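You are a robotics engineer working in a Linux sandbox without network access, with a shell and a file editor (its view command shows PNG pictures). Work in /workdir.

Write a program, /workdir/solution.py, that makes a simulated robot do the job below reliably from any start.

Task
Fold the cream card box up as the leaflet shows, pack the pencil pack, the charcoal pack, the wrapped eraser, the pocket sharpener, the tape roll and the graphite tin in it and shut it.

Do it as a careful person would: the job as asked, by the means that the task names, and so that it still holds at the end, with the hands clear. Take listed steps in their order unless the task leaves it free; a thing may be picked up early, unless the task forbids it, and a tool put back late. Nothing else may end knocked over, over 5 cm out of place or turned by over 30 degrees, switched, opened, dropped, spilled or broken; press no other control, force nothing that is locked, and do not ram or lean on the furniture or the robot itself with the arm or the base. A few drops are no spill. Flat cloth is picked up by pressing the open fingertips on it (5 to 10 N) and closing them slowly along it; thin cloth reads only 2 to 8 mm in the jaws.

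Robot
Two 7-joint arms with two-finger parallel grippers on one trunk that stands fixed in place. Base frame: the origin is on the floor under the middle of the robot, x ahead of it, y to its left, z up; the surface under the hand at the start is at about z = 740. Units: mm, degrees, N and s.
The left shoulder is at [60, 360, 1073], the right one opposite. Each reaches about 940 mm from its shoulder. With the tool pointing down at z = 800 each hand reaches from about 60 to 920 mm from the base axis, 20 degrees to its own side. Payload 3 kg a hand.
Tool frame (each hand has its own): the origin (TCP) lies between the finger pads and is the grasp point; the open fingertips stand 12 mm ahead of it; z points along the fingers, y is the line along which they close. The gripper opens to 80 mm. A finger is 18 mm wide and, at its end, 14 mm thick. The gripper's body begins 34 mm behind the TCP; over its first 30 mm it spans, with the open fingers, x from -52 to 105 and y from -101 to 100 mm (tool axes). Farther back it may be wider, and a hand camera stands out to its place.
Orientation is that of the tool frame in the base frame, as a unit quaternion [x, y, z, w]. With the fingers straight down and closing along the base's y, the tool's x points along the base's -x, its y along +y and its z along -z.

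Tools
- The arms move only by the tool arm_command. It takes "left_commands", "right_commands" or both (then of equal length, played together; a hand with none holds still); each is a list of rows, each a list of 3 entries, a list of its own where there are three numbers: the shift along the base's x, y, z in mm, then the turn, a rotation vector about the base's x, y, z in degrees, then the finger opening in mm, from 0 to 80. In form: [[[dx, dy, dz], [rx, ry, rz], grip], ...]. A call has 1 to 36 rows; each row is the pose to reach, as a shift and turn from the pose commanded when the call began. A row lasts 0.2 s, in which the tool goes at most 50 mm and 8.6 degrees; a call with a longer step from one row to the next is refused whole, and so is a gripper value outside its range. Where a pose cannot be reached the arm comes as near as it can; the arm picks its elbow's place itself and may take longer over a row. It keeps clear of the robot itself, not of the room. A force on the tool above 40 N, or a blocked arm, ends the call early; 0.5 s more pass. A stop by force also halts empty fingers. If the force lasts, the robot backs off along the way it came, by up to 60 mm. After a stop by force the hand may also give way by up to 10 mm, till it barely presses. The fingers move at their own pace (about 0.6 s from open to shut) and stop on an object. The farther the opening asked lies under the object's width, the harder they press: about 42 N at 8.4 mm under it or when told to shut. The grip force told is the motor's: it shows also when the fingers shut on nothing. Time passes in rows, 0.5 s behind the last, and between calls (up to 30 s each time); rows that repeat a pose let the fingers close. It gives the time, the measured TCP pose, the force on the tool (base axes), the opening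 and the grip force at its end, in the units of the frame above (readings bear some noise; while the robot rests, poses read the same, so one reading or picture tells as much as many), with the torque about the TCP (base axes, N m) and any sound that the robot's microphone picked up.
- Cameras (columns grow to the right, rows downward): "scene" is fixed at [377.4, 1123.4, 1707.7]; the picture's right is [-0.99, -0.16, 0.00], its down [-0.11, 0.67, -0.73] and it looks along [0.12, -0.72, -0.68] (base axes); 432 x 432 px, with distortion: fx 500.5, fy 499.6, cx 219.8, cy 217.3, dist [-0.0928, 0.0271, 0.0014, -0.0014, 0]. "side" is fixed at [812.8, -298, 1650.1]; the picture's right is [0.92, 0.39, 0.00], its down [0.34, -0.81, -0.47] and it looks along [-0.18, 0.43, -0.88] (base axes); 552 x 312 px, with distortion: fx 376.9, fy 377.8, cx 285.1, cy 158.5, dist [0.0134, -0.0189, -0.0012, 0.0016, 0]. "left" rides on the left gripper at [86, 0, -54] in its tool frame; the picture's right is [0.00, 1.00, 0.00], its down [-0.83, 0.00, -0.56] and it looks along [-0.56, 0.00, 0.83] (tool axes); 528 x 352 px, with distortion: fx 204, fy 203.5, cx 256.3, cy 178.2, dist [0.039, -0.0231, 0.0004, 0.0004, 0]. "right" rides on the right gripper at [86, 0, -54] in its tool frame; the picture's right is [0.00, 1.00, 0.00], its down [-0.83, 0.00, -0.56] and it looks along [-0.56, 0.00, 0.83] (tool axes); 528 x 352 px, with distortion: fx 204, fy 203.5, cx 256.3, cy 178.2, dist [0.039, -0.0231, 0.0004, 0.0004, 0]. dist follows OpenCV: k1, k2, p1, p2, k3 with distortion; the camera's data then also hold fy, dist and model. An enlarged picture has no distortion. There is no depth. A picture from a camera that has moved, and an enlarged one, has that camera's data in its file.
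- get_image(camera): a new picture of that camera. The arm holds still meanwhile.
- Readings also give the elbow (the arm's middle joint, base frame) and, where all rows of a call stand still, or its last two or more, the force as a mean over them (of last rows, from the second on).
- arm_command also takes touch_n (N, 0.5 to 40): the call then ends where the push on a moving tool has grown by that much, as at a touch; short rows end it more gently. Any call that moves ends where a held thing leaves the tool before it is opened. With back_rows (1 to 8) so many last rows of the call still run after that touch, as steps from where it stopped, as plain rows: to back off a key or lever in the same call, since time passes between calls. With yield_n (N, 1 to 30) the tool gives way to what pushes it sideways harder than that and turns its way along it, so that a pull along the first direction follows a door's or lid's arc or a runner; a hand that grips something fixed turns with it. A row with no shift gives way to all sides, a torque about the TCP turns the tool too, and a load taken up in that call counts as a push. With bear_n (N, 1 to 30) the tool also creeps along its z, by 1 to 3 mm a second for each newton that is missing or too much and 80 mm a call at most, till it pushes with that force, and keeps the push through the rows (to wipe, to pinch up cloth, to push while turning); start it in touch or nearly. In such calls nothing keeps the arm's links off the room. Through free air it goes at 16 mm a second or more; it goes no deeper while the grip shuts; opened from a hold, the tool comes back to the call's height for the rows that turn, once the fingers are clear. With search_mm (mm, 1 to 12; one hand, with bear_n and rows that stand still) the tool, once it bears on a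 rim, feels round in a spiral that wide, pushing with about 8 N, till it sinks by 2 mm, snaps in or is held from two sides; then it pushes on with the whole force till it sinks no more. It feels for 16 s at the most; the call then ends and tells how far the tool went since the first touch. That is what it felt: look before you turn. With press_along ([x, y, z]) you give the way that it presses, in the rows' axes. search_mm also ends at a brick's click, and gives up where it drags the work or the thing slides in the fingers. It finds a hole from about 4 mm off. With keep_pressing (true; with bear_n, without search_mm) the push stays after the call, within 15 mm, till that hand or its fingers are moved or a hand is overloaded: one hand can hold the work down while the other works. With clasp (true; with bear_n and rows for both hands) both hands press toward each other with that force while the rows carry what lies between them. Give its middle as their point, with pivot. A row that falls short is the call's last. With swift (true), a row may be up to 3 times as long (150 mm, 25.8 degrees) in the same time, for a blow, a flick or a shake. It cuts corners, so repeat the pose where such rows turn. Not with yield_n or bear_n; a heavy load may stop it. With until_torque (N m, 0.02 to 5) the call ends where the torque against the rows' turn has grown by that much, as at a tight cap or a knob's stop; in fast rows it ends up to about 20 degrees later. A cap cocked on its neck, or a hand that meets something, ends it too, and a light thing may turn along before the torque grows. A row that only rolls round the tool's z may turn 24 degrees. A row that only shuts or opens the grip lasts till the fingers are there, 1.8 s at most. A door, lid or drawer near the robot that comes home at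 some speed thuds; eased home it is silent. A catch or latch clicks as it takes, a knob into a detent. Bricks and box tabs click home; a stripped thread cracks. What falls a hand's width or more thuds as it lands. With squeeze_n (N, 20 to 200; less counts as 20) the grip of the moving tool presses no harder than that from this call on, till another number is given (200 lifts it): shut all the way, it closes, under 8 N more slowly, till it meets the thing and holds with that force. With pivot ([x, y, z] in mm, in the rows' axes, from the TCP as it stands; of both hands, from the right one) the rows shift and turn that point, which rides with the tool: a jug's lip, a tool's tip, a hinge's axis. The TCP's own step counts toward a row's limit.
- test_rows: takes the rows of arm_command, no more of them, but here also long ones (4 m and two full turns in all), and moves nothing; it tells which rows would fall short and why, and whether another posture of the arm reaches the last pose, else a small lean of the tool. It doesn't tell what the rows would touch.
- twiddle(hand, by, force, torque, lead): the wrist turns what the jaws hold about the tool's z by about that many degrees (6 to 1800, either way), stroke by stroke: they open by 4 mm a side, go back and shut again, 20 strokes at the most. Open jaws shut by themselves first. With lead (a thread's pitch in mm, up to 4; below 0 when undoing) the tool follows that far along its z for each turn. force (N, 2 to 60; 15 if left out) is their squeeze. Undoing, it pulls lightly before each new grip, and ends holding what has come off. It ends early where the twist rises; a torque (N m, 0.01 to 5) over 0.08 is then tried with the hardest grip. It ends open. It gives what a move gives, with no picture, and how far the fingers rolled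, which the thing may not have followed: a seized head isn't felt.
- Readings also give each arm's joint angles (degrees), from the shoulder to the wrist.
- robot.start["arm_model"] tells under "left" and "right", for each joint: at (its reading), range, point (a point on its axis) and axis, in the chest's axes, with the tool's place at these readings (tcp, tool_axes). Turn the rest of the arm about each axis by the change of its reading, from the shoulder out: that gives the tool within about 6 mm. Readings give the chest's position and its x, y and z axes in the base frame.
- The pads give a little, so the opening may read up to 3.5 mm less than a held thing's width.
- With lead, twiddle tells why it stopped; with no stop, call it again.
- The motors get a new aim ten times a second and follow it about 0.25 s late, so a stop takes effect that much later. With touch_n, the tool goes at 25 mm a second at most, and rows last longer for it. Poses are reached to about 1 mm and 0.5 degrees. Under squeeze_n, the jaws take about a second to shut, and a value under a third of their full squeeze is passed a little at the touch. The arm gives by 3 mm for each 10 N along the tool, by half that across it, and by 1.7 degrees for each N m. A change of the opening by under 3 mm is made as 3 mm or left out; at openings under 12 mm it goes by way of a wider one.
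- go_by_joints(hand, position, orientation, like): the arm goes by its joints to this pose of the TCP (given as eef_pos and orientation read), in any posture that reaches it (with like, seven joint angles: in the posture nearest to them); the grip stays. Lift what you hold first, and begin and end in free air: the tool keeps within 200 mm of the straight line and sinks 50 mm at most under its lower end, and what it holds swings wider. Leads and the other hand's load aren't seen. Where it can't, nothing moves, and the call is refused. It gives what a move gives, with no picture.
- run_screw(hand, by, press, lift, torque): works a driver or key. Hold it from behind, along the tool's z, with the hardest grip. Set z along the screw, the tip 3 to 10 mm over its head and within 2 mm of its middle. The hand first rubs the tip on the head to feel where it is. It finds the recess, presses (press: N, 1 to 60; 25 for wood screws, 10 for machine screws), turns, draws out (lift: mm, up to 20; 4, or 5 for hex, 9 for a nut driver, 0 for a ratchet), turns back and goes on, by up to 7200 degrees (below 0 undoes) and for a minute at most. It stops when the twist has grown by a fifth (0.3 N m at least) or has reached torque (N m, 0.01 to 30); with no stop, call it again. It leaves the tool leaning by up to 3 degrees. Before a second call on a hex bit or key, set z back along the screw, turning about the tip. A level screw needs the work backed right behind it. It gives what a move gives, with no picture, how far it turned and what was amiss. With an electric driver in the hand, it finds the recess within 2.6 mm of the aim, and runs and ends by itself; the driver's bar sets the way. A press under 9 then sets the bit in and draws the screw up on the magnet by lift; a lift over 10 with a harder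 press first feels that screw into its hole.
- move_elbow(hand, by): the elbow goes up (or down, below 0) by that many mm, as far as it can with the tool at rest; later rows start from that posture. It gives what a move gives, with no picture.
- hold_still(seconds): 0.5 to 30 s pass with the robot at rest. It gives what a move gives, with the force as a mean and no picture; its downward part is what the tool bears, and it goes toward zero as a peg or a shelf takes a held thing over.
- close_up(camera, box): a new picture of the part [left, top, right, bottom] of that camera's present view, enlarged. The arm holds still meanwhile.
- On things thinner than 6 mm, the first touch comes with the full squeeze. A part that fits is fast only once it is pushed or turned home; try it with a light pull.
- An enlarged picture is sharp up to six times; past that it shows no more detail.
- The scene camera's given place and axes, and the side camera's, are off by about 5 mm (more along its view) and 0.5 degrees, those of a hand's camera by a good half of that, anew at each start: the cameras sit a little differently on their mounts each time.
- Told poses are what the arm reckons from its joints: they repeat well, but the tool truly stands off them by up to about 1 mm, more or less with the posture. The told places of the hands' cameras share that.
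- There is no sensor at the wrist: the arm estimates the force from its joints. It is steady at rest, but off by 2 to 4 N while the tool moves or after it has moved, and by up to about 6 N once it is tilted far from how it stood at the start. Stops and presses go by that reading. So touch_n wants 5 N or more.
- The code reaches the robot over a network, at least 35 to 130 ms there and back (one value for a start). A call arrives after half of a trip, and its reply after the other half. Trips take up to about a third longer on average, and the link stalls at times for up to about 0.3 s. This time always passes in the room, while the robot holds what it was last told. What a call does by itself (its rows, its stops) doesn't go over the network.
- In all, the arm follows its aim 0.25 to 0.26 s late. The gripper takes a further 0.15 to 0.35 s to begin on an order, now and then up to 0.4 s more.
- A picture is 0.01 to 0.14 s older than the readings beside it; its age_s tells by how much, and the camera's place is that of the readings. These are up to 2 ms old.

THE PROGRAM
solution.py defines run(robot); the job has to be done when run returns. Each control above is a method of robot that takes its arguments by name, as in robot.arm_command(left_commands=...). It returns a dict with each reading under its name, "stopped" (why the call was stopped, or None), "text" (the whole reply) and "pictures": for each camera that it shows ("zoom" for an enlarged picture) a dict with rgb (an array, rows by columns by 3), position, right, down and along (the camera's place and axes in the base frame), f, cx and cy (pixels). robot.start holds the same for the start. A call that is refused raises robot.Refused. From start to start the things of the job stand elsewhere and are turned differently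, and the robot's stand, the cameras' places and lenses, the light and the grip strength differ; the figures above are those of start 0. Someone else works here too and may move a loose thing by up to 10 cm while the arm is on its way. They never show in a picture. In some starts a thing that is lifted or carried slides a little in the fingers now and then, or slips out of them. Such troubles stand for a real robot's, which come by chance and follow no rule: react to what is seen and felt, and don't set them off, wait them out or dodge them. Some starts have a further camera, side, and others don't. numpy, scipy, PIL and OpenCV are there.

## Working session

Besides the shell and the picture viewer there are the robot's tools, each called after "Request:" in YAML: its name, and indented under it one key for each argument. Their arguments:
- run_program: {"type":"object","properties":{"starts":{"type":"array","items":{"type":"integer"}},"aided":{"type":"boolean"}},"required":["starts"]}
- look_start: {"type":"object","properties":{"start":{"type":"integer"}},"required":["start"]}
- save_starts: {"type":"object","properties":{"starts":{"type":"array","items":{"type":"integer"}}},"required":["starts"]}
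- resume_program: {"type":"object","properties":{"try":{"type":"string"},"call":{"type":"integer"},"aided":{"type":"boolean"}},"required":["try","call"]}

Start 0 reads:
time_s: 0.0
left_eef_pos: [594.3, 305.1, 979.1]
left_orientation: [0.0, 1.0, 0.0, 0.0]
left_wrist_force: [0.0, 0.0, 0.0]
left_torque: [0.0, 0.0, 0.0]
left_grip_width: 80.0
left_grasp_force: 0.1
left_joint angles: [5.0, 4.7, 0.9, 127.2, -0.1, 48.1, 6.0]
left_elbow: [168.0, 348.9, 1381.1]
right_eef_pos: [498.2, -169.5, 1013.9]
right_orientation: [-0.001, 1.0, 0.0, 0.0]
right_wrist_force: [0.0, 0.0, 0.0]
right_torque: [0.0, 0.0, 0.0]
right_grip_width: 80.0
right_grasp_force: 0.0
right_joint angles: [17.2, -7.9, 6.3, 136.7, 1.1, 51.1, 22.6]
right_elbow: [94.0, -339.9, 1397.0]
chest position: [0.1, -0.1, 1073.1]
chest axes: [[1.0, 0.0, 0.0], [0.0, 1.0, 0.0], [0.0, 0.0, 1.0]]
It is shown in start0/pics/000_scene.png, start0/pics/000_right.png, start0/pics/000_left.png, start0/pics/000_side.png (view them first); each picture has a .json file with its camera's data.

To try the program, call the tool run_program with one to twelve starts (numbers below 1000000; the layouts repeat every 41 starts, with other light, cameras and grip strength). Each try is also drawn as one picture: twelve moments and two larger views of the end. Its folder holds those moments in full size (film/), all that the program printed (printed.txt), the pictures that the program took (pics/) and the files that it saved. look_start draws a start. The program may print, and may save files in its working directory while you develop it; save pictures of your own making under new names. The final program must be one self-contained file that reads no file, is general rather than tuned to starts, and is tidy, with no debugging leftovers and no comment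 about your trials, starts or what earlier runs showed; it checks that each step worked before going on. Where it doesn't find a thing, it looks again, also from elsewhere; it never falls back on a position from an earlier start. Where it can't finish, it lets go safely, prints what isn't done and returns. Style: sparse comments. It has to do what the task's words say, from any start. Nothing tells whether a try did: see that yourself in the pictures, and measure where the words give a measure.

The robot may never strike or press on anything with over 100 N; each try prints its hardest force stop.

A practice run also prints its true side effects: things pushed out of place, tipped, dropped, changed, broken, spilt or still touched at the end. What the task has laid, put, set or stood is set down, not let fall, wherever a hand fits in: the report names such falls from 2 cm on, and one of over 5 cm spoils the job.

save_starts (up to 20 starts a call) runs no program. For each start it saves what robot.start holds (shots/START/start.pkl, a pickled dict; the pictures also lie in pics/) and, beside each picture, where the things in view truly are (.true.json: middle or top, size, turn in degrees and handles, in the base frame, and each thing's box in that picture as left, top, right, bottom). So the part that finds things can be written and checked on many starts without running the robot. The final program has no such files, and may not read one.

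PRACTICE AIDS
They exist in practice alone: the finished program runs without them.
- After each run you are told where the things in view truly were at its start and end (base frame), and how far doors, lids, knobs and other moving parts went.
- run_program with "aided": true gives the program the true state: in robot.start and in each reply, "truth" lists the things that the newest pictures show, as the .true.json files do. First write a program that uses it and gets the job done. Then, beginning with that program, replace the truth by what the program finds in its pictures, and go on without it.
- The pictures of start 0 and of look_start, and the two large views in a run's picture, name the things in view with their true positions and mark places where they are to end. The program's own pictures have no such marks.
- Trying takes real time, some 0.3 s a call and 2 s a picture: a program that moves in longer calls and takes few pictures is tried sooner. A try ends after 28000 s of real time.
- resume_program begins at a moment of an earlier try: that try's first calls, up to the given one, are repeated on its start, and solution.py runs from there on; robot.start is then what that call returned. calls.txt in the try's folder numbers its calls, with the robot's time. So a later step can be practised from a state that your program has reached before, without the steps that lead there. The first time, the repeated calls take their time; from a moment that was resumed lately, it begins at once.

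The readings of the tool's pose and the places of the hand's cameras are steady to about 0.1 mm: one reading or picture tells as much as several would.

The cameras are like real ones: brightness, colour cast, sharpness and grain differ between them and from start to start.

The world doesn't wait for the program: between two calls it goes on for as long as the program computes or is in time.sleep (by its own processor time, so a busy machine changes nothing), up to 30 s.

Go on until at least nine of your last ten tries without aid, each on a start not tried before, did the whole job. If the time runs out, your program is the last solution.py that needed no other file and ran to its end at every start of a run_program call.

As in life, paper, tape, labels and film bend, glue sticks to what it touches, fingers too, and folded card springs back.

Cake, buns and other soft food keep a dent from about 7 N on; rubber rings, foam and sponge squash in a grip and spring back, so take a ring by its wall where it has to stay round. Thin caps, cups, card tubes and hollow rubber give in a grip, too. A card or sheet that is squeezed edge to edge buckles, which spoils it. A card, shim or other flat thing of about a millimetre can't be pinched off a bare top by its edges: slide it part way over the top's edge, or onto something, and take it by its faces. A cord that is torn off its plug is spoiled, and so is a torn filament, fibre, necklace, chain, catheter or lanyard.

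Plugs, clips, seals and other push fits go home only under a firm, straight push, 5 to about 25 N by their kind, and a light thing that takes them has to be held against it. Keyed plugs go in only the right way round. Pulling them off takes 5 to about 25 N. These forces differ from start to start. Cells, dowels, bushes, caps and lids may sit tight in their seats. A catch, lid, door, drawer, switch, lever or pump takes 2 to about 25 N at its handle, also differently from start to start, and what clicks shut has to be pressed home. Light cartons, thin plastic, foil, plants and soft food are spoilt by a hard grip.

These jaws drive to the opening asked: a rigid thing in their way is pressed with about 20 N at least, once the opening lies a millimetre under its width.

```bash
cd /workdir; ls -laR . | head -50; cat start0/pics/*.json; nproc; free -g; python3 -c "import cv2, scipy, numpy; print(cv2.__version__, scipy.__version__, numpy.__version__)"
```

```text
.:
total 16
drwxr-xr-x  4 agent agent 4096 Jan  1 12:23 .
drwxr-xr-x 22 root  root  4096 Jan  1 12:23 ..
drwxr-xr-x  2 agent agent 4096 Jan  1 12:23 pics
drwxr-xr-x  3 agent agent 4096 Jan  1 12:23 start0

./pics:
total 8
drwxr-xr-x 2 agent agent 4096 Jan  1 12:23 .
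drwxr-xr-x 4 agent agent 4096 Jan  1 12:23 ..

./start0:
total 12
drwxr-xr-x 3 agent agent 4096 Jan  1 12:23 .
drwxr-xr-x 4 agent agent 4096 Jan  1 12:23 ..
drwxr-xr-x 2 agent agent 4096 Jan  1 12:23 pics

./start0/pics:
total 1068
drwxr-xr-x 2 agent agent   4096 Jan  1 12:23 .
drwxr-xr-x 3 agent agent   4096 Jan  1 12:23 ..
-rw-r--r-- 1 agent agent    267 Jan  1  1970 000_left.json
-rw-r--r-- 1 agent agent 243938 Jan  1  1970 000_left.png
-rw-r--r-- 1 agent agent    271 Jan  1  1970 000_right.json
-rw-r--r-- 1 agent agent 269457 Jan  1  1970 000_right.png
-rw-r--r-- 1 agent agent    276 Jan  1  1970 000_scene.json
-rw-r--r-- 1 agent agent 274186 Jan  1  1970 000_scene.png
-rw-r--r-- 1 agent agent    274 Jan  1  1970 000_side.json
-rw-r--r-- 1 agent agent 278325 Jan  1  1970 000_side.png
{"position": [508.6, 304.5, 1033.8], "right": [0.0001, 1.0, 0.0001], "down": [0.8279, -0.0001, 0.5608], "along": [0.5608, 0.0, -0.8279], "f": 204.0, "cx": 256.3, "cy": 178.2, "fy": 203.5, "dist": [0.039, -0.0231, 0.0004, 0.0004, 0], "model": "radial", "age_s": 0.032}{"position": [411.5, -169.6, 1068.1], "right": [-0.0011, 1.0, -0.0005], "down": [0.8273, 0.0013, 0.5618], "along": [0.5618, 0.0002, -0.8273], "f": 204.0, "cx": 256.3, "cy": 178.2, "fy": 203.5, "dist": [0.039, -0.0231, 0.0004, 0.0004, 0], "model": "radial", "age_s": 0.05}{"position": [377.4, 1123.4, 1707.7], "right": [-0.9866, -0.1633, 0.0], "down": [-0.111, 0.6707, -0.7334], "along": [0.1198, -0.7235, -0.6798], "f": 500.5, "cx": 219.8, "cy": 217.3, "fy": 499.6, "dist": [-0.0928, 0.0271, 0.0014, -0.0014, 0], "model": "radial", "age_s": 0.066}{"position": [812.8, -298.0, 1650.1], "right": [0.9207, 0.3902, 0.0], "down": [0.3441, -0.8121, -0.4712], "along": [-0.1839, 0.4339, -0.882], "f": 376.9, "cx": 285.1, "cy": 158.5, "fy": 377.8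, "dist": [0.0134, -0.0189, -0.0012, 0.0016, 0], "model": "radial", "age_s": 0.086}2
               total        used        free      shared  buff/cache   available
Mem:               3           0           3           0           0           3
Swap:              0           0           0
4.12.0 1.16.1 2.3.5
```

View /workdir/start0/pics/000_scene.png

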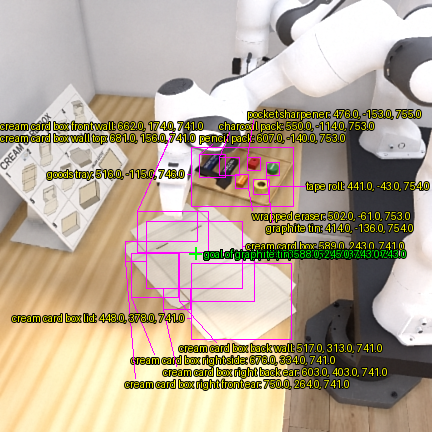

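View /workdir/start0/pics/000_right.png

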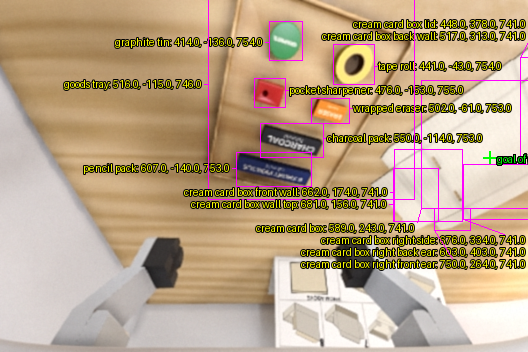

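View /workdir/start0/pics/000_left.png

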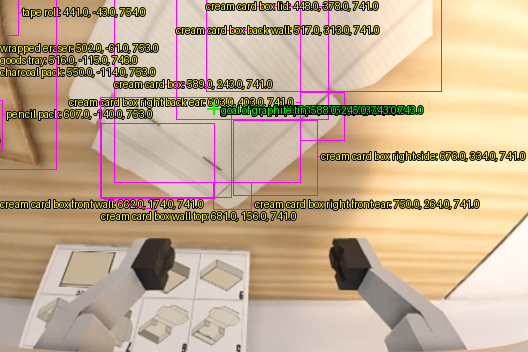

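View /workdir/start0/pics/000_side.png

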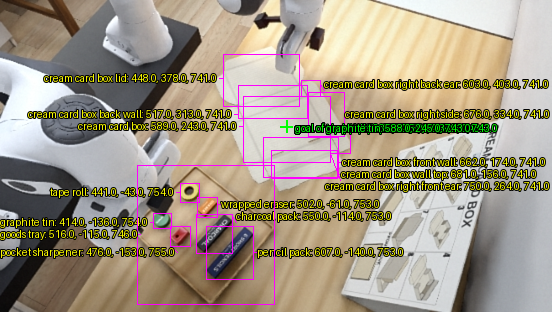

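Request:
save_starts:
  starts: [0,1,2,3,4,5,6,7,8,9,10,11,12,13,14,15,16,17,18,19]

```text
shots/0: start.pkl, pics/000_scene.true.json, pics/000_right.true.json, pics/000_left.true.json, pics/000_side.true.json
shots/1: start.pkl, pics/000_scene.true.json, pics/000_right.true.json, pics/000_left.true.json, pics/000_side.true.json
shots/2: start.pkl, pics/000_scene.true.json, pics/000_right.true.json, pics/000_left.true.json, pics/000_side.true.json
shots/3: start.pkl, pics/000_scene.true.json, pics/000_right.true.json, pics/000_left.true.json, pics/000_side.true.json
shots/4: start.pkl, pics/000_scene.true.json, pics/000_right.true.json, pics/000_left.true.json, pics/000_side.true.json
shots/5: start.pkl, pics/000_scene.true.json, pics/000_right.true.json, pics/000_left.true.json, pics/000_side.true.json
shots/6: start.pkl, pics/000_scene.true.json, pics/000_right.true.json, pics/000_left.true.json, pics/000_side.true.json
shots/7: start.pkl, pics/000_scene.true.json, pics/000_right.true.json, pics/000_left.true.json, pics/000_side.true.json
shots/8: start.pkl, pics/000_scene.true.json, pics/000_right.true.json, pics/000_left.true.json, pics/000_side.true.json
shots/9: start.pkl, pics/000_scene.true.json, pics/000_right.true.json, pics/000_left.true.json, pics/000_side.true.json
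shots/10: start.pkl, pics/000_scene.true.json, pics/000_right.true.json, pics/000_left.true.json, pics/000_side.true.json
shots/11: start.pkl, pics/000_scene.true.json, pics/000_right.true.json, pics/000_left.true.json, pics/000_side.true.json
shots/12: start.pkl, pics/000_scene.true.json, pics/000_right.true.json, pics/000_left.true.json, pics/000_side.true.json
shots/13: start.pkl, pics/000_scene.true.json, pics/000_right.true.json, pics/000_left.true.json, pics/000_side.true.json
shots/14: start.pkl, pics/000_scene.true.json, pics/000_right.true.json, pics/000_left.true.json, pics/000_side.true.json
shots/15: start.pkl, pics/000_scene.true.json, pics/000_right.true.json, pics/000_left.true.json, pics/000_side.true.json
shots/16: start.pkl, pics/000_scene.true.json, pics/000_right.true.json, pics/000_left.true.json, pics/000_side.true.json
shots/17: start.pkl, pics/000_scene.true.json, pics/000_right.true.json, pics/000_left.true.json, pics/000_side.true.json
shots/18: start.pkl, pics/000_scene.true.json, pics/000_right.true.json, pics/000_left.true.json, pics/000_side.true.json
shots/19: start.pkl, pics/000_scene.true.json, pics/000_right.true.json, pics/000_left.true.json, pics/000_side.true.json
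```

Request:
save_starts:
  starts: [20,21,22,23,24,25,26,27,28,29,30,31,32,33,34,35,36,37,38,39]

```text
shots/20: start.pkl, pics/000_scene.true.json, pics/000_right.true.json, pics/000_left.true.json, pics/000_side.true.json
shots/21: start.pkl, pics/000_scene.true.json, pics/000_right.true.json, pics/000_left.true.json, pics/000_side.true.json
shots/22: start.pkl, pics/000_scene.true.json, pics/000_right.true.json, pics/000_left.true.json, pics/000_side.true.json
shots/23: start.pkl, pics/000_scene.true.json, pics/000_right.true.json, pics/000_left.true.json, pics/000_side.true.json
shots/24: start.pkl, pics/000_scene.true.json, pics/000_right.true.json, pics/000_left.true.json, pics/000_side.true.json
shots/25: start.pkl, pics/000_scene.true.json, pics/000_right.true.json, pics/000_left.true.json, pics/000_side.true.json
shots/26: start.pkl, pics/000_scene.true.json, pics/000_right.true.json, pics/000_left.true.json, pics/000_side.true.json
shots/27: start.pkl, pics/000_scene.true.json, pics/000_right.true.json, pics/000_left.true.json, pics/000_side.true.json
shots/28: start.pkl, pics/000_scene.true.json, pics/000_right.true.json, pics/000_left.true.json, pics/000_side.true.json
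shots/29: start.pkl, pics/000_scene.true.json, pics/000_right.true.json, pics/000_left.true.json, pics/000_side.true.json
shots/30: start.pkl, pics/000_scene.true.json, pics/000_right.true.json, pics/000_left.true.json, pics/000_side.true.json
shots/31: start.pkl, pics/000_scene.true.json, pics/000_right.true.json, pics/000_left.true.json, pics/000_side.true.json
shots/32: start.pkl, pics/000_scene.true.json, pics/000_right.true.json, pics/000_left.true.json, pics/000_side.true.json
shots/33: start.pkl, pics/000_scene.true.json, pics/000_right.true.json, pics/000_left.true.json, pics/000_side.true.json
shots/34: start.pkl, pics/000_scene.true.json, pics/000_right.true.json, pics/000_left.true.json, pics/000_side.true.json
shots/35: start.pkl, pics/000_scene.true.json, pics/000_right.true.json, pics/000_left.true.json, pics/000_side.true.json
shots/36: start.pkl, pics/000_scene.true.json, pics/000_right.true.json, pics/000_left.true.json, pics/000_side.true.json
shots/37: start.pkl, pics/000_scene.true.json, pics/000_right.true.json, pics/000_left.true.json, pics/000_side.true.json
shots/38: start.pkl, pics/000_scene.true.json, pics/000_right.true.json, pics/000_left.true.json, pics/000_side.true.json
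shots/39: start.pkl, pics/000_scene.true.json, pics/000_right.true.json, pics/000_left.true.json, pics/000_side.true.json
```

```bash
cd /workdir; ls -R shots/0; cat shots/0/pics/000_scene.true.json; echo; python3 -c "
import pickle
s=pickle.load(open('shots/0/start.pkl','rb'))
for k,v in s.items():
    if k=='pictures':
        for c,p in v.items(): print(c,{a:(b.shape if a=='rgb' else b) for a,b in p.items()})
    else: print(k,v)
"
```

```text
shots/0:
pics
start.pkl

shots/0/pics:
000_left.json
000_left.png
000_left.true.json
000_right.json
000_right.png
000_right.true.json
000_scene.json
000_scene.png
000_scene.true.json
000_side.json
000_side.png
000_side.true.json
{"time_s": 0.0, "things": [{"name": "cream card box", "centre": [589.0, 243.0, 741.0], "size": [203.0, 153.0, 3.0], "yaw": 46.0, "tilt": 0, "foot_top_z": [740.0, 743.0], "box": [146, 221, 242, 288]}, {"name": "pencil pack", "centre": [607.0, -140.0, 753.0], "size": [135.0, 28.0, 17.0], "yaw": -106.0, "tilt": 0, "foot_top_z": [745.0, 762.0], "box": [199, 154, 225, 177]}, {"name": "cream card box inside", "top": [588.0, 245.0, 743.0], "size": [176.0, 116.0], "yaw": 46.0}, {"name": "charcoal pack", "centre": [550.0, -114.0, 753.0], "size": [100.0, 26.0, 17.0], "yaw": -106.0, "tilt": 0, "foot_top_z": [745.0, 762.0], "box": [219, 157, 239, 175]}, {"name": "wrapped eraser", "centre": [502.0, -61.0, 753.0], "size": [46.0, 24.0, 16.0], "yaw": -106.0, "tilt": 0, "foot_top_z": [745.0, 761.0], "box": [235, 174, 248, 188]}, {"name": "pocket sharpener", "centre": [476.0, -153.0, 755.0], "size": [40.0, 28.0, 20.0], "yaw": -106.0, "tilt": 0, "foot_top_z": [745.0, 765.0], "box": [247, 157, 260, 170]}, {"name": "tape roll", "centre": [441.0, -43.0, 754.0], "size": [46.0, 44.0, 18.0], "yaw": -106.0, "tilt": 0, "foot_top_z":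 [745.0, 763.0], "box": [253, 179, 269, 194]}, {"name": "graphite tin", "centre": [414.0, -136.0, 754.0], "size": [40.0, 40.0, 19.0], "yaw": -106.0, "tilt": 0, "foot_top_z": [745.0, 764.0], "box": [266, 162, 279, 175]}, {"name": "cream card box back wall", "centre": [517.0, 313.0, 741.0], "moves": "turns", "axis": [0.69, 0.72, 0.0], "pivot": [534.0, 296.0, 741.0], "now": -0.0, "shut_open": [90.0, 0.0], "box": [179, 252, 254, 301]}, {"name": "cream card box right side", "centre": [676.0, 334.0, 741.0], "moves": "turns", "axis": [0.72, -0.69, 0.0], "pivot": [659.0, 317.0, 741.0], "now": 0.0, "shut_open": [90.0, 0.0], "box": [131, 253, 178, 297]}, {"name": "cream card box right back ear", "centre": [603.0, 403.0, 741.0], "handles": [[586.0, 413.0, 741.0]], "moves": "turns", "axis": [0.69, 0.72, 0.0], "pivot": [623.0, 385.0, 741.0], "now": 0.0, "shut_open": [90.0, 0.0], "box": [163, 288, 190, 309]}, {"name": "goods tray", "centre": [516.0, -115.0, 746.0], "size": [230.0, 280.0, 12.0], "yaw": -106.0, "tilt": 0, "foot_top_z": [740.0, 752.0], "box": [191, 147, 293, 206]}, {"name": "cream card box front wall", "centre": [662.0, 174.0, 741.0], "moves": "turns", "axis": [-0.69, -0.72, 0.0], "pivot": [645.0, 191.0, 741.0], "now": -0.0, "shut_open": [90.0, 0.0], "box": [137, 211, 208, 252]}, {"name": "cream card box right front ear", "centre": [750.0, 264.0, 741.0], "handles": [[763.0, 245.0, 741.0]], "moves": "turns", "axis": [-0.69, -0.72, 0.0], "pivot": [729.0, 284.0, 741.0], "now": -0.0, "shut_open": [90.0, 0.0], "box": [125, 241, 146, 261]}, {"name": "cream card box lid", "centre": [448.0, 378.0, 741.0], "moves": "turns", "axis": [0.69, 0.72, 0.0], "pivot": [500.0, 329.0, 741.0], "now": 0.0, "shut_open": [90.0, 0.0], "box": [191, 263, 291, 339]}, {"name": "cream card box wall top",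 "centre": [681.0, 156.0, 741.0], "moves": "turns", "axis": [-0.69, -0.72, 0.0], "pivot": [679.0, 158.0, 741.0], "now": -0.0, "shut_open": [90.0, 0.0], "box": [137, 211, 197, 241]}]}
stopped None
text time_s: 0.0
left_eef_pos: [594.3, 305.1, 979.1]
left_orientation: [0.0, 1.0, 0.0, 0.0]
left_wrist_force: [0.0, 0.0, 0.0]
left_torque: [0.0, 0.0, 0.0]
left_grip_width: 80.0
left_grasp_force: 0.1
left_joint angles: [5.0, 4.7, 0.9, 127.2, -0.1, 48.1, 6.0]
left_elbow: [168.0, 348.9, 1381.1]
right_eef_pos: [498.2, -169.5, 1013.9]
right_orientation: [-0.001, 1.0, 0.0, 0.0]
right_wrist_force: [0.0, 0.0, 0.0]
right_torque: [0.0, 0.0, 0.0]
right_grip_width: 80.0
right_grasp_force: 0.0
right_joint angles: [17.2, -7.9, 6.3, 136.7, 1.1, 51.1, 22.6]
right_elbow: [94.0, -339.9, 1397.0]
chest position: [0.1, -0.1, 1073.1]
chest axes: [[1.0, 0.0, 0.0], [0.0, 1.0, 0.0], [0.0, 0.0, 1.0]]
time_s 0.0
left_eef_pos [594.3, 305.1, 979.1]
left_orientation [0.0, 1.0, 0.0, 0.0]
left_wrist_force [0.0, 0.0, 0.0]
left_torque [0.0, 0.0, 0.0]
left_grip_width 80.0
left_grasp_force 0.1
left_joint angles [5.0, 4.7, 0.9, 127.2, -0.1, 48.1, 6.0]
left_elbow [168.0, 348.9, 1381.1]
right_eef_pos [498.2, -169.5, 1013.9]
right_orientation [-0.001, 1.0, 0.0, 0.0]
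right_wrist_force [0.0, 0.0, 0.0]
right_torque [0.0, 0.0, 0.0]
right_grip_width 80.0
right_grasp_force 0.0
right_joint angles [17.2, -7.9, 6.3, 136.7, 1.1, 51.1, 22.6]
right_elbow [94.0, -339.9, 1397.0]
chest position [0.1, -0.1, 1073.1]
chest axes [[1.0, 0.0, 0.0], [0.0, 1.0, 0.0], [0.0, 0.0, 1.0]]
scene {'position': array([ 377.4, 1123.4, 1707.7]), 'right': array([-0.9866, -0.1633,  0.    ]), 'down': array([-0.111 ,  0.6707, -0.7334]), 'along': array([ 0.1198, -0.7235, -0.6798]), 'f': 500.5, 'cx': 219.8, 'cy': 217.3, 'fy': 499.6, 'dist': array([-0.0928,  0.0271,  0.0014, -0.0014,  0.    ]), 'model': 'radial', 'age_s': 0.066, 'rgb': (432, 432, 3)}
right {'position': array([ 411.5, -169.6, 1068.1]), 'right': array([-1.1e-03,  1.0e+00, -5.0e-04]), 'down': array([0.8273, 0.0013, 0.5618]), 'along': array([ 5.618e-01,  2.000e-04, -8.273e-01]), 'f': 204.0, 'cx': 256.3, 'cy': 178.2, 'fy': 203.5, 'dist': array([ 0.039 , -0.0231,  0.0004,  0.0004,  0.    ]), 'model': 'radial', 'age_s': 0.05, 'rgb': (352, 528, 3)}
left {'position': array([ 508.6,  304.5, 1033.8]), 'right': array([1.e-04, 1.e+00, 1.e-04]), 'down': array([ 8.279e-01, -1.000e-04,  5.608e-01]), 'along': array([ 0.5608,  0.    , -0.8279]), 'f': 204.0, 'cx': 256.3, 'cy': 178.2, 'fy': 203.5, 'dist': array([ 0.039 , -0.0231,  0.0004,  0.0004,  0.    ]), 'model': 'radial', 'age_s': 0.032, 'rgb': (352, 528, 3)}
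side {'position': array([ 812.8, -298. , 1650.1]), 'right': array([0.9207, 0.3902, 0.    ]), 'down': array([ 0.3441, -0.8121, -0.4712]), 'along': array([-0.1839,  0.4339, -0.882 ]), 'f': 376.9, 'cx': 285.1, 'cy': 158.5, 'fy': 377.8, 'dist': array([ 0.0134, -0.0189, -0.0012,  0.0016,  0.    ]), 'model': 'radial', 'age_s': 0.086, 'rgb': (312, 552, 3)}
arm_model {'left': {'at': [4.98, 4.71, 0.92, 127.16, -0.11, 48.14, 5.96], 'range': [[-164.0, 164.0], [-99.0, 99.0], [-164.0, 164.0], [6.0, 174.0], [-164.0, 164.0], [-33.0, 179.0], [-209.0, 119.0]], 'point': [[60.0, 360.0, 0.0], [60.0, 360.0, 0.0], [85.9, 357.7, 314.9], [167.7, 349.3, 308.2], [506.8, 314.0, 113.2], [506.8, 314.0, 113.2], [594.3, 304.9, 6.2]], 'axis': [[0.0, 0.0, -1.0], [0.0868, 0.9962, 0.0], [-0.0819, 0.0071, -0.9966], [0.1027, 0.9947, -0.0013], [-0.7405, 0.0773, 0.6676], [0.1039, 0.9946, 0.0001], [0.0004, -0.0002, 1.0]], 'slides': [False, False, False, False, False, False, False], 'tcp': [594.3, 304.9, -93.8], 'tool_axes': [[-1.0, 0.0002, 0.0004], [0.0002, 1.0, 0.0002], [-0.0004, 0.0002, -1.0]]}, 'right': {'at': [17.15, -7.88, 6.27, 136.68, 1.07, 51.14, 22.62], 'range': [[-164.0, 164.0], [-99.0, 99.0], [-164.0, 164.0], [6.0, 174.0], [-164.0, 164.0], [-33.0, 179.0], [-209.0, 119.0]], 'point': [[60.0, -360.0, 0.0], [60.0, -360.0, 0.0], [18.6, -372.8, 313.0], [93.5, -340.2, 324.3], [416.7, -203.5, 147.7], [416.7, -203.5, 147.7], [497.9, -169.6, 40.7]], 'axis': [[0.0, 0.0, 1.0], [-0.2949, 0.9555, 0.0], [-0.1311, -0.0404, 0.9905], [-0.3965, 0.9179, -0.015], [0.7188, 0.3003, -0.6271], [-0.3858, 0.9226, -0.0005], [0.0005, -0.0003, -1.0]], 'slides': [False, False, False, False, False, False, False], 'tcp': [498.0, -169.6, -59.3], 'tool_axes': [[-1.0, -0.0012, -0.0005], [-0.0012, 1.0, -0.0003], [0.0005, -0.0003, -1.0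]]}}
```

```bash
cd /workdir; cat > tools_summ.py <<'E'
import json,pickle,glob
for i in range(41):
    try: s=pickle.load(open(f'shots/{i}/start.pkl','rb'))
    except: continue
    T={}
    for f in glob.glob(f'shots/{i}/pics/*.true.json'):
        for t in json.load(open(f))['things']: T[t['name']]=t
    b=T['cream card box']; tr=T['goods tray']
    print(i,list(s['pictures']),'box',b['centre'],b['size'],b['yaw'],'in',T.get('cream card box inside',{}).get('size'),'tray',tr['centre'],tr['yaw'],tr['size'],s['left_eef_pos'],s['right_eef_pos'],s['chest position'])
    print('    ',[(k[:6],v['size'],v['yaw']) for k,v in T.items() if 'cream' not in k and 'tray' not in k])
    names=globals().setdefault('names',set()); names|=set(T)
print(names)
E
python3 tools_summ.py
```

```text
0 ['scene', 'right', 'left', 'side'] box [589.0, 243.0, 741.0] [203.0, 153.0, 3.0] 46.0 in [176.0, 116.0] tray [516.0, -115.0, 746.0] -106.0 [230.0, 280.0, 12.0] [594.3, 305.1, 979.1] [498.2, -169.5, 1013.9] [0.1, -0.1, 1073.1]
     [('pencil', [135.0, 28.0, 17.0], -106.0), ('charco', [100.0, 26.0, 17.0], -106.0), ('wrappe', [46.0, 24.0, 16.0], -106.0), ('pocket', [40.0, 28.0, 20.0], -106.0), ('tape r', [46.0, 44.0, 18.0], -106.0), ('graphi', [40.0, 40.0, 19.0], -106.0)]
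1 ['scene', 'right', 'left', 'side'] box [604.0, 263.0, 741.0] [203.0, 153.0, 3.0] 32.0 in [176.0, 116.0] tray [586.0, -180.0, 746.0] 124.0 [230.0, 280.0, 12.0] [672.9, 181.8, 1000.2] [553.3, -325.5, 992.3] [0.0, -0.0, 1073.1]
     [('pencil', [135.0, 28.0, 17.0], 124.0), ('charco', [100.0, 26.0, 17.0], 124.0), ('wrappe', [46.0, 24.0, 16.0], 124.0), ('pocket', [40.0, 28.0, 20.0], 124.0), ('tape r', [46.0, 44.0, 18.0], 124.0), ('graphi', [40.0, 40.0, 19.0], 124.0)]
2 ['scene', 'right', 'left', 'side'] box [540.0, 159.0, 741.0] [203.0, 153.0, 3.0] -94.0 in [176.0, 116.0] tray [551.0, -161.0, 746.0] 105.0 [230.0, 280.0, 12.0] [621.6, 162.6, 1013.1] [454.3, -260.8, 987.7] [0.1, 0.0, 1073.0]
     [('pencil', [135.0, 28.0, 17.0], 105.0), ('charco', [100.0, 26.0, 17.0], 105.0), ('wrappe', [46.0, 24.0, 16.0], 105.0), ('pocket', [40.0, 28.0, 20.0], 105.0), ('tape r', [46.0, 44.0, 18.0], 105.0), ('graphi', [40.0, 40.0, 19.0], 105.0)]
3 ['scene', 'right', 'left', 'side'] box [580.0, 240.0, 741.0] [203.0, 153.0, 3.0] -54.0 in [176.0, 116.0] tray [607.0, -150.0, 746.0] 161.0 [230.0, 280.0, 12.0] [602.1, 198.0, 1073.9] [514.1, -224.7, 991.5] [0.0, 0.1, 1072.9]
     [('pencil', [135.0, 28.0, 17.0], 161.0), ('charco', [100.0, 26.0, 17.0], 161.0), ('wrappe', [46.0, 24.0, 16.0], 161.0), ('pocket', [40.0, 28.0, 20.0], 161.0), ('tape r', [46.0, 44.0, 18.0], 161.0), ('graphi', [40.0, 40.0, 19.0], 161.0)]
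4 ['scene', 'right', 'left', 'side'] box [466.0, 93.0, 741.0] [203.0, 153.0, 3.0] -84.0 in [176.0, 116.0] tray [480.0, -272.0, 746.0] -104.0 [230.0, 280.0, 12.0] [611.5, 116.4, 1015.8] [510.1, -363.7, 983.6] [-0.2, 0.0, 1073.2]
     [('pencil', [135.0, 28.0, 17.0], -104.0), ('charco', [100.0, 26.0, 17.0], -104.0), ('wrappe', [46.0, 24.0, 16.0], -104.0), ('pocket', [40.0, 28.0, 20.0], -104.0), ('tape r', [46.0, 44.0, 18.0], -104.0), ('graphi', [40.0, 40.0, 19.0], -104.0)]
5 ['scene', 'right', 'left', 'side'] box [485.0, 79.0, 741.0] [203.0, 153.0, 3.0] -68.0 in [176.0, 116.0] tray [520.0, -263.0, 746.0] -104.0 [230.0, 280.0, 12.0] [406.2, 59.1, 1067.3] [554.8, -381.4, 980.9] [-0.0, -0.2, 1073.0]
     [('pencil', [135.0, 28.0, 17.0], -104.0), ('charco', [100.0, 26.0, 17.0], -104.0), ('wrappe', [46.0, 24.0, 16.0], -104.0), ('pocket', [40.0, 28.0, 20.0], -104.0), ('tape r', [46.0, 44.0, 18.0], -104.0), ('graphi', [40.0, 40.0, 19.0], -104.0)]Traceback (most recent call last):
  File "/workdir/tools_summ.py", line 8, in <module>
    b=T['cream card box']; tr=T['goods tray']
                              ~^^^^^^^^^^^^^^
KeyError: 'goods tray'
```

```bash
cd /workdir; python3 -c "
import pickle,cv2,numpy as np
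for k in range(2):
  ims=[]
  for i in range(k*12,k*12+12):
    s=pickle.load(open(f'shots/{i}/start.pkl','rb'))
    im=s['pictures']['scene']['rgb'][:,:,::-1].copy()
    im=cv2.resize(im,(432,432))
    cv2.putText(im,str(i),(5,25),0,1,(0,0,255),2)
    ims.append(im)
  cv2.imwrite(f'/tmp/m{k}.png',np.vstack([np.hstack(ims[j*4:j*4+4]) for j in range(3)]))
"
```

```text
(no output)
```

View /tmp/m0.png

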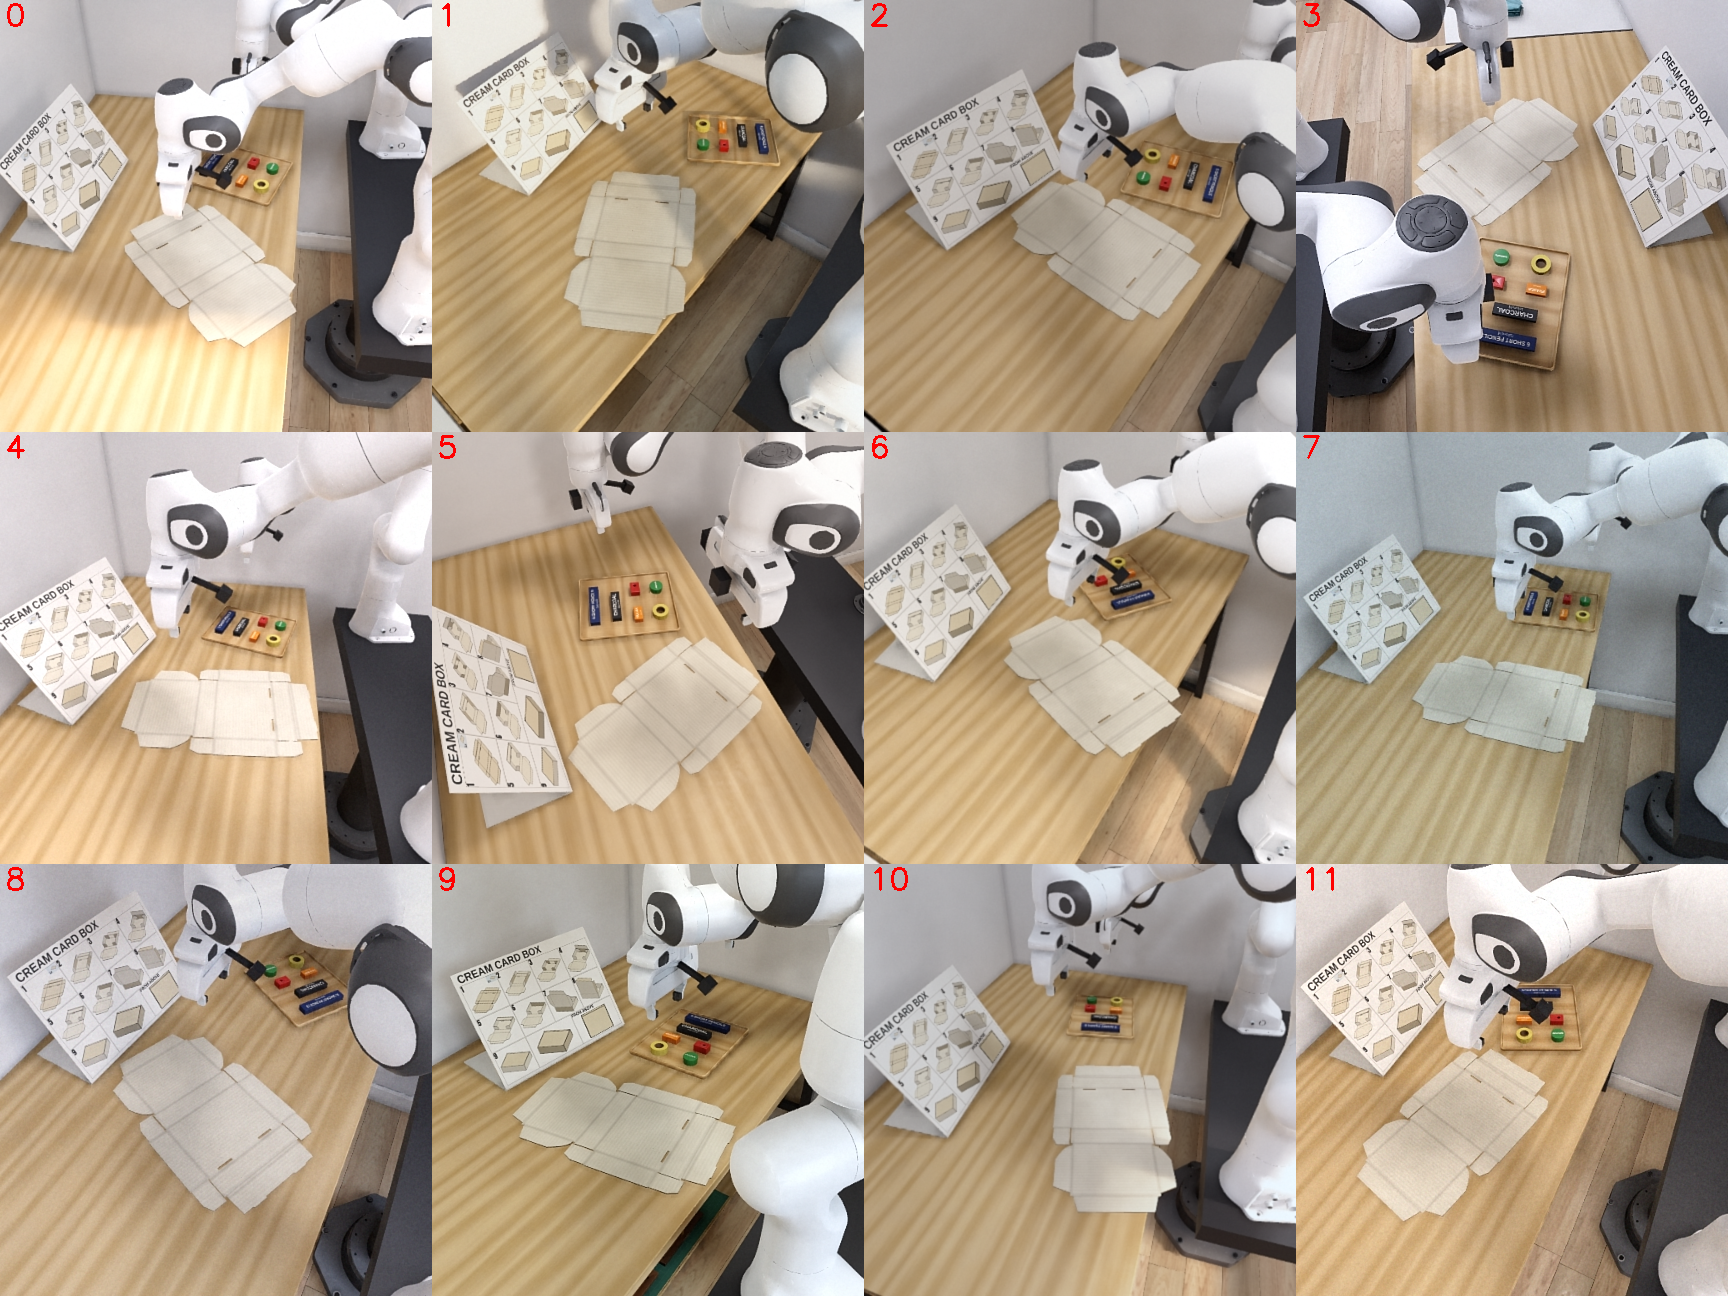

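```bash
cd /workdir; cat > tools_summ.py <<'E'
import json,pickle,glob
names=set()
for i in range(41):
    try: s=pickle.load(open(f'shots/{i}/start.pkl','rb'))
    except: continue
    T={}
    for f in glob.glob(f'shots/{i}/pics/*.true.json'):
        for t in json.load(open(f))['things']: T[t['name']]=t
    b=T['cream card box']; tr=T.get('goods tray',{})
    print(i,len(s['pictures']),'box',b['centre'],b['size'],b['yaw'],'tray',tr.get('centre'),tr.get('yaw'),s['left_eef_pos'],s['right_eef_pos'],s['pictures']['scene']['position'],s['chest position'][2])
    names|=set((k,tuple(v.get('size',()))) for k,v in T.items())
print(sorted(names))
E
python3 tools_summ.py
```

```text
0 4 box [589.0, 243.0, 741.0] [203.0, 153.0, 3.0] 46.0 tray [516.0, -115.0, 746.0] -106.0 [594.3, 305.1, 979.1] [498.2, -169.5, 1013.9] [ 377.4 1123.4 1707.7] 1073.1
1 4 box [604.0, 263.0, 741.0] [203.0, 153.0, 3.0] 32.0 tray [586.0, -180.0, 746.0] 124.0 [672.9, 181.8, 1000.2] [553.3, -325.5, 992.3] [ 170.7  744.9 1539.3] 1073.1
2 4 box [540.0, 159.0, 741.0] [203.0, 153.0, 3.0] -94.0 tray [551.0, -161.0, 746.0] 105.0 [621.6, 162.6, 1013.1] [454.3, -260.8, 987.7] [ 163.5  847.5 1798.1] 1073.0
3 4 box [580.0, 240.0, 741.0] [203.0, 153.0, 3.0] -54.0 tray [607.0, -150.0, 746.0] 161.0 [602.1, 198.0, 1073.9] [514.1, -224.7, 991.5] [ 570.  -418.8 1614.5] 1072.9
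4 4 box [466.0, 93.0, 741.0] [203.0, 153.0, 3.0] -84.0 tray [480.0, -272.0, 746.0] -104.0 [611.5, 116.4, 1015.8] [510.1, -363.7, 983.6] [ 434.8  691.7 1382.6] 1073.2
5 4 box [485.0, 79.0, 741.0] [203.0, 153.0, 3.0] -68.0 tray [520.0, -263.0, 746.0] -104.0 [406.2, 59.1, 1067.3] [554.8, -381.4, 980.9] [ 719.9  437.8 1604.8] 1073.0
6 4 box [527.0, 214.0, 741.0] [203.0, 153.0, 3.0] -111.0 tray None None [604.8, 188.6, 1013.2] [541.5, -285.4, 1063.8] [ 174.6  944.4 1671.1] 1073.1
7 4 box [572.0, 200.0, 741.0] [203.0, 153.0, 3.0] -91.0 tray [582.0, -273.0, 746.0] -86.0 [607.4, 164.6, 1034.7] [480.7, -264.0, 1021.9] [ 359.7 1046.  1621.1] 1072.9
8 4 box [538.0, 152.0, 741.0] [203.0, 153.0, 3.0] -113.0 tray [552.0, -380.0, 746.0] 56.0 [645.1, -15.0, 974.6] [463.7, -452.3, 1049.3] [ 321.4  573.9 1509.2] 1073.0
9 4 box [472.0, 158.0, 741.0] [203.0, 153.0, 3.0] -81.0 tray [578.0, -216.0, 746.0] -178.0 [479.9, 72.0, 1020.1] [486.9, -267.9, 1048.0] [ -27.8  867.6 1523.8] 1073.1
10 4 box [423.0, 220.0, 741.0] [203.0, 153.0, 3.0] 16.0 tray [561.0, -229.0, 746.0] 10.0 [596.3, 115.4, 1035.4] [559.8, -312.5, 978.5] [ 290.8  888.7 1434. ] 1073.0
11 4 box [648.0, 203.0, 741.0] [203.0, 153.0, 3.0] -13.0 tray [629.0, -171.0, 746.0] -155.0 [567.7, 215.2, 1082.3] [586.7, -336.0, 1016.4] [ 310.5  640.6 1570.5] 1072.9
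12 4 box [418.0, 202.0, 741.0] [203.0, 153.0, 3.0] -110.0 tray None None [480.7, 182.4, 1004.4] [480.5, -282.8, 1015.3] [ 215.3 1414.7 1763.6] 1072.8
13 4 box [551.0, 152.0, 741.0] [203.0, 153.0, 3.0] -81.0 tray [662.0, -209.0, 746.0] 167.0 [495.6, 189.7, 1065.1] [459.7, -320.2, 1002.6] [ 675.1  533.5 1567.1] 1073.0
14 4 box [429.0, 121.0, 741.0] [203.0, 153.0, 3.0] 18.0 tray [610.0, -163.0, 746.0] 103.0 [562.0, 99.8, 1047.6] [507.1, -325.0, 1069.3] [  73.3  642.  1512.9] 1073.1
15 4 box [536.0, 203.0, 741.0] [203.0, 153.0, 3.0] -27.0 tray None None [578.4, 276.6, 991.1] [573.2, -224.0, 1067.3] [ 934.9 -336.6 1559.3] 1072.9
16 4 box [649.0, 295.0, 741.0] [203.0, 153.0, 3.0] -163.0 tray [527.0, -179.0, 746.0] 8.0 [525.3, 151.5, 1029.5] [590.5, -226.2, 1066.0] [ 826.6  620.7 1622.2] 1073.0
17 4 box [578.0, 221.0, 741.0] [203.0, 153.0, 3.0] -43.0 tray None None [525.5, 167.4, 994.2] [581.4, -375.0, 1048.5] [ 365.4 1096.9 1590.3] 1073.0
18 4 box [536.0, 234.0, 741.0] [203.0, 153.0, 3.0] -98.0 tray [545.0, -152.0, 746.0] -133.0 [543.9, 202.8, 1054.6] [547.9, -200.2, 1063.5] [ 267.8  680.6 1450.7] 1073.0
19 4 box [444.0, 122.0, 741.0] [203.0, 153.0, 3.0] -31.0 tray [498.0, -279.0, 746.0] -78.0 [565.9, 21.5, 1016.0] [449.7, -455.6, 1012.5] [ 359.6  778.6 1361.8] 1073.0
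20 4 box [601.0, 137.0, 741.0] [203.0, 153.0, 3.0] -3.0 tray [659.0, -231.0, 746.0] 26.0 [409.3, 33.6, 1051.1] [516.6, -424.7, 1020.4] [ 264.7  895.3 1762.2] 1073.0
21 4 box [568.0, 88.0, 741.0] [203.0, 153.0, 3.0] -85.0 tray [538.0, -319.0, 746.0] -1.0 [480.3, 69.9, 1042.9] [433.7, -470.2, 1017.2] [ 491.6  687.6 1399.9] 1072.8
22 4 box [636.0, 48.0, 741.0] [203.0, 153.0, 3.0] 0.0 tray [562.0, -326.0, 746.0] 178.0 [479.1, 75.1, 1037.0] [415.3, -301.9, 1041.3] [ 585.7  682.3 1489.3] 1073.3
23 4 box [592.0, 189.0, 741.0] [203.0, 153.0, 3.0] 0.0 tray [528.0, -214.0, 746.0] -153.0 [665.5, 127.8, 1073.0] [526.8, -276.7, 1041.4] [ 523.7  668.7 1583.2] 1072.9
24 4 box [650.0, 244.0, 741.0] [203.0, 153.0, 3.0] -4.0 tray [595.0, -114.0, 746.0] -103.0 [498.5, 246.1, 1052.6] [617.0, -294.1, 1048.1] [ 223.   820.2 1391. ] 1072.8
25 4 box [605.0, 115.0, 741.0] [203.0, 153.0, 3.0] 45.0 tray None None [629.3, 178.1, 986.2] [493.1, -346.3, 1037.9] [ 202.3 1046.6 1584.5] 1072.9
26 4 box [475.0, 154.0, 741.0] [203.0, 153.0, 3.0] -90.0 tray None None [563.6, 149.7, 1025.6] [568.9, -331.8, 1045.5] [ 251.3  639.7 1514.7] 1073.1
27 4 box [635.0, 130.0, 741.0] [203.0, 153.0, 3.0] 22.0 tray None None [674.1, 125.6, 981.5] [389.2, -358.4, 992.5] [ 284.5 -517.1 1685.4] 1073.2
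28 4 box [556.0, 38.0, 741.0] [203.0, 153.0, 3.0] -94.0 tray [460.0, -338.0, 746.0] -146.0 [482.8, 44.8, 986.5] [447.7, -486.8, 994.6] [ 143.6  615.1 1439.9] 1073.1
29 4 box [544.0, 139.0, 741.0] [203.0, 153.0, 3.0] -90.0 tray [486.0, -254.0, 746.0] -179.0 [511.3, 116.0, 1001.4] [412.9, -346.2, 999.4] [ 360.3  591.3 1521.9] 1073.0
30 4 box [476.0, 35.0, 741.0] [203.0, 153.0, 3.0] -111.0 tray [522.0, -360.0, 746.0] 99.0 [482.4, -52.7, 1037.4] [382.2, -397.6, 1030.4] [ 256.1  611.4 1334.3] 1072.9
31 4 box [587.0, 102.0, 741.0] [203.0, 153.0, 3.0] -80.0 tray [535.0, -257.0, 746.0] -100.0 [668.3, 39.5, 1081.9] [582.3, -375.2, 988.5] [ 399.2  652.3 1527.4] 1073.0
32 4 box [501.0, 239.0, 741.0] [203.0, 153.0, 3.0] -117.0 tray [589.0, -150.0, 746.0] -73.0 [482.2, 215.5, 981.1] [541.2, -275.1, 994.8] [ -34.4  861.1 1666.1] 1073.1
33 4 box [554.0, 275.0, 741.0] [203.0, 153.0, 3.0] -1.0 tray [562.0, -90.0, 746.0] 93.0 [583.1, 283.1, 1055.1] [560.8, -147.2, 988.3] [  24.7 1074.9 1668.7] 1073.2
34 4 box [479.0, -44.0, 741.0] [203.0, 153.0, 3.0] 16.0 tray None None [481.7, -58.3, 1007.5] [425.1, -444.5, 1067.3] [ -39.4 1238.  1743. ] 1073.0
35 4 box [546.0, 207.0, 741.0] [203.0, 153.0, 3.0] -102.0 tray [649.0, -135.0, 746.0] -72.0 [526.1, 124.5, 1041.1] [477.5, -266.4, 1031.4] [ 190.1  978.6 1625.6] 1072.9
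36 4 box [512.0, 149.0, 741.0] [203.0, 153.0, 3.0] -102.0 tray [523.0, -182.0, 746.0] 157.0 [527.9, 169.2, 1033.6] [473.7, -239.8, 974.2] [ 350.3  694.3 1370. ] 1073.0
37 4 box [513.0, 277.0, 741.0] [203.0, 153.0, 3.0] -74.0 tray [426.0, -181.0, 746.0] 46.0 [515.3, 149.2, 1066.0] [589.7, -240.1, 1048.6] [ 338.8  669.6 1613.5] 1073.0
38 4 box [514.0, 250.0, 741.0] [203.0, 153.0, 3.0] -142.0 tray [592.0, -190.0, 746.0] -176.0 [596.1, 281.5, 979.0] [470.0, -270.2, 986.1] [ 929.8  643.9 1534.3] 1072.9
39 4 box [479.0, 95.0, 741.0] [203.0, 153.0, 3.0] -60.0 tray [522.0, -342.0, 746.0] 139.0 [408.4, 47.4, 1081.7] [377.0, -418.2, 1078.5] [ 495.   477.6 1656.4] 1072.8
[('box leaflet', (420.0, 193.0, 265.0)), ('charcoal pack', (100.0, 26.0, 17.0)), ('cream card box', (203.0, 153.0, 3.0)), ('cream card box back wall', ()), ('cream card box front wall', ()), ('cream card box inner wall', ()), ('cream card box inside', (176.0, 116.0)), ('cream card box left back ear', ()), ('cream card box left front ear', ()), ('cream card box left lid wing', ()), ('cream card box left side', ()), ('cream card box lid', ()), ('cream card box lid flap', ()), ('cream card box right back ear', ()), ('cream card box right front ear', ()), ('cream card box right lid wing', ()), ('cream card box right side', ()), ('cream card box wall top', ()), ('goods tray', (230.0, 280.0, 12.0)), ('graphite tin', (40.0, 40.0, 19.0)), ('pencil pack', (135.0, 28.0, 17.0)), ('pocket sharpener', (40.0, 28.0, 20.0)), ('tape roll', (46.0, 44.0, 18.0)), ('wrapped eraser', (46.0, 24.0, 16.0))]
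```

```bash
cd /workdir; cat > solution.py <<'E'
import numpy as np, cv2
def run(robot):
    for i,b in enumerate([[0,40,220,260],[20,80,130,190],[90,60,200,170],[20,150,130,260],[90,120,200,230],[130,170,350,390]]):
        r=robot.close_up(camera='scene',box=b)
        print(r['pictures']['zoom']['rgb'].shape, r['text'])
E
```

```text
(no output)
```

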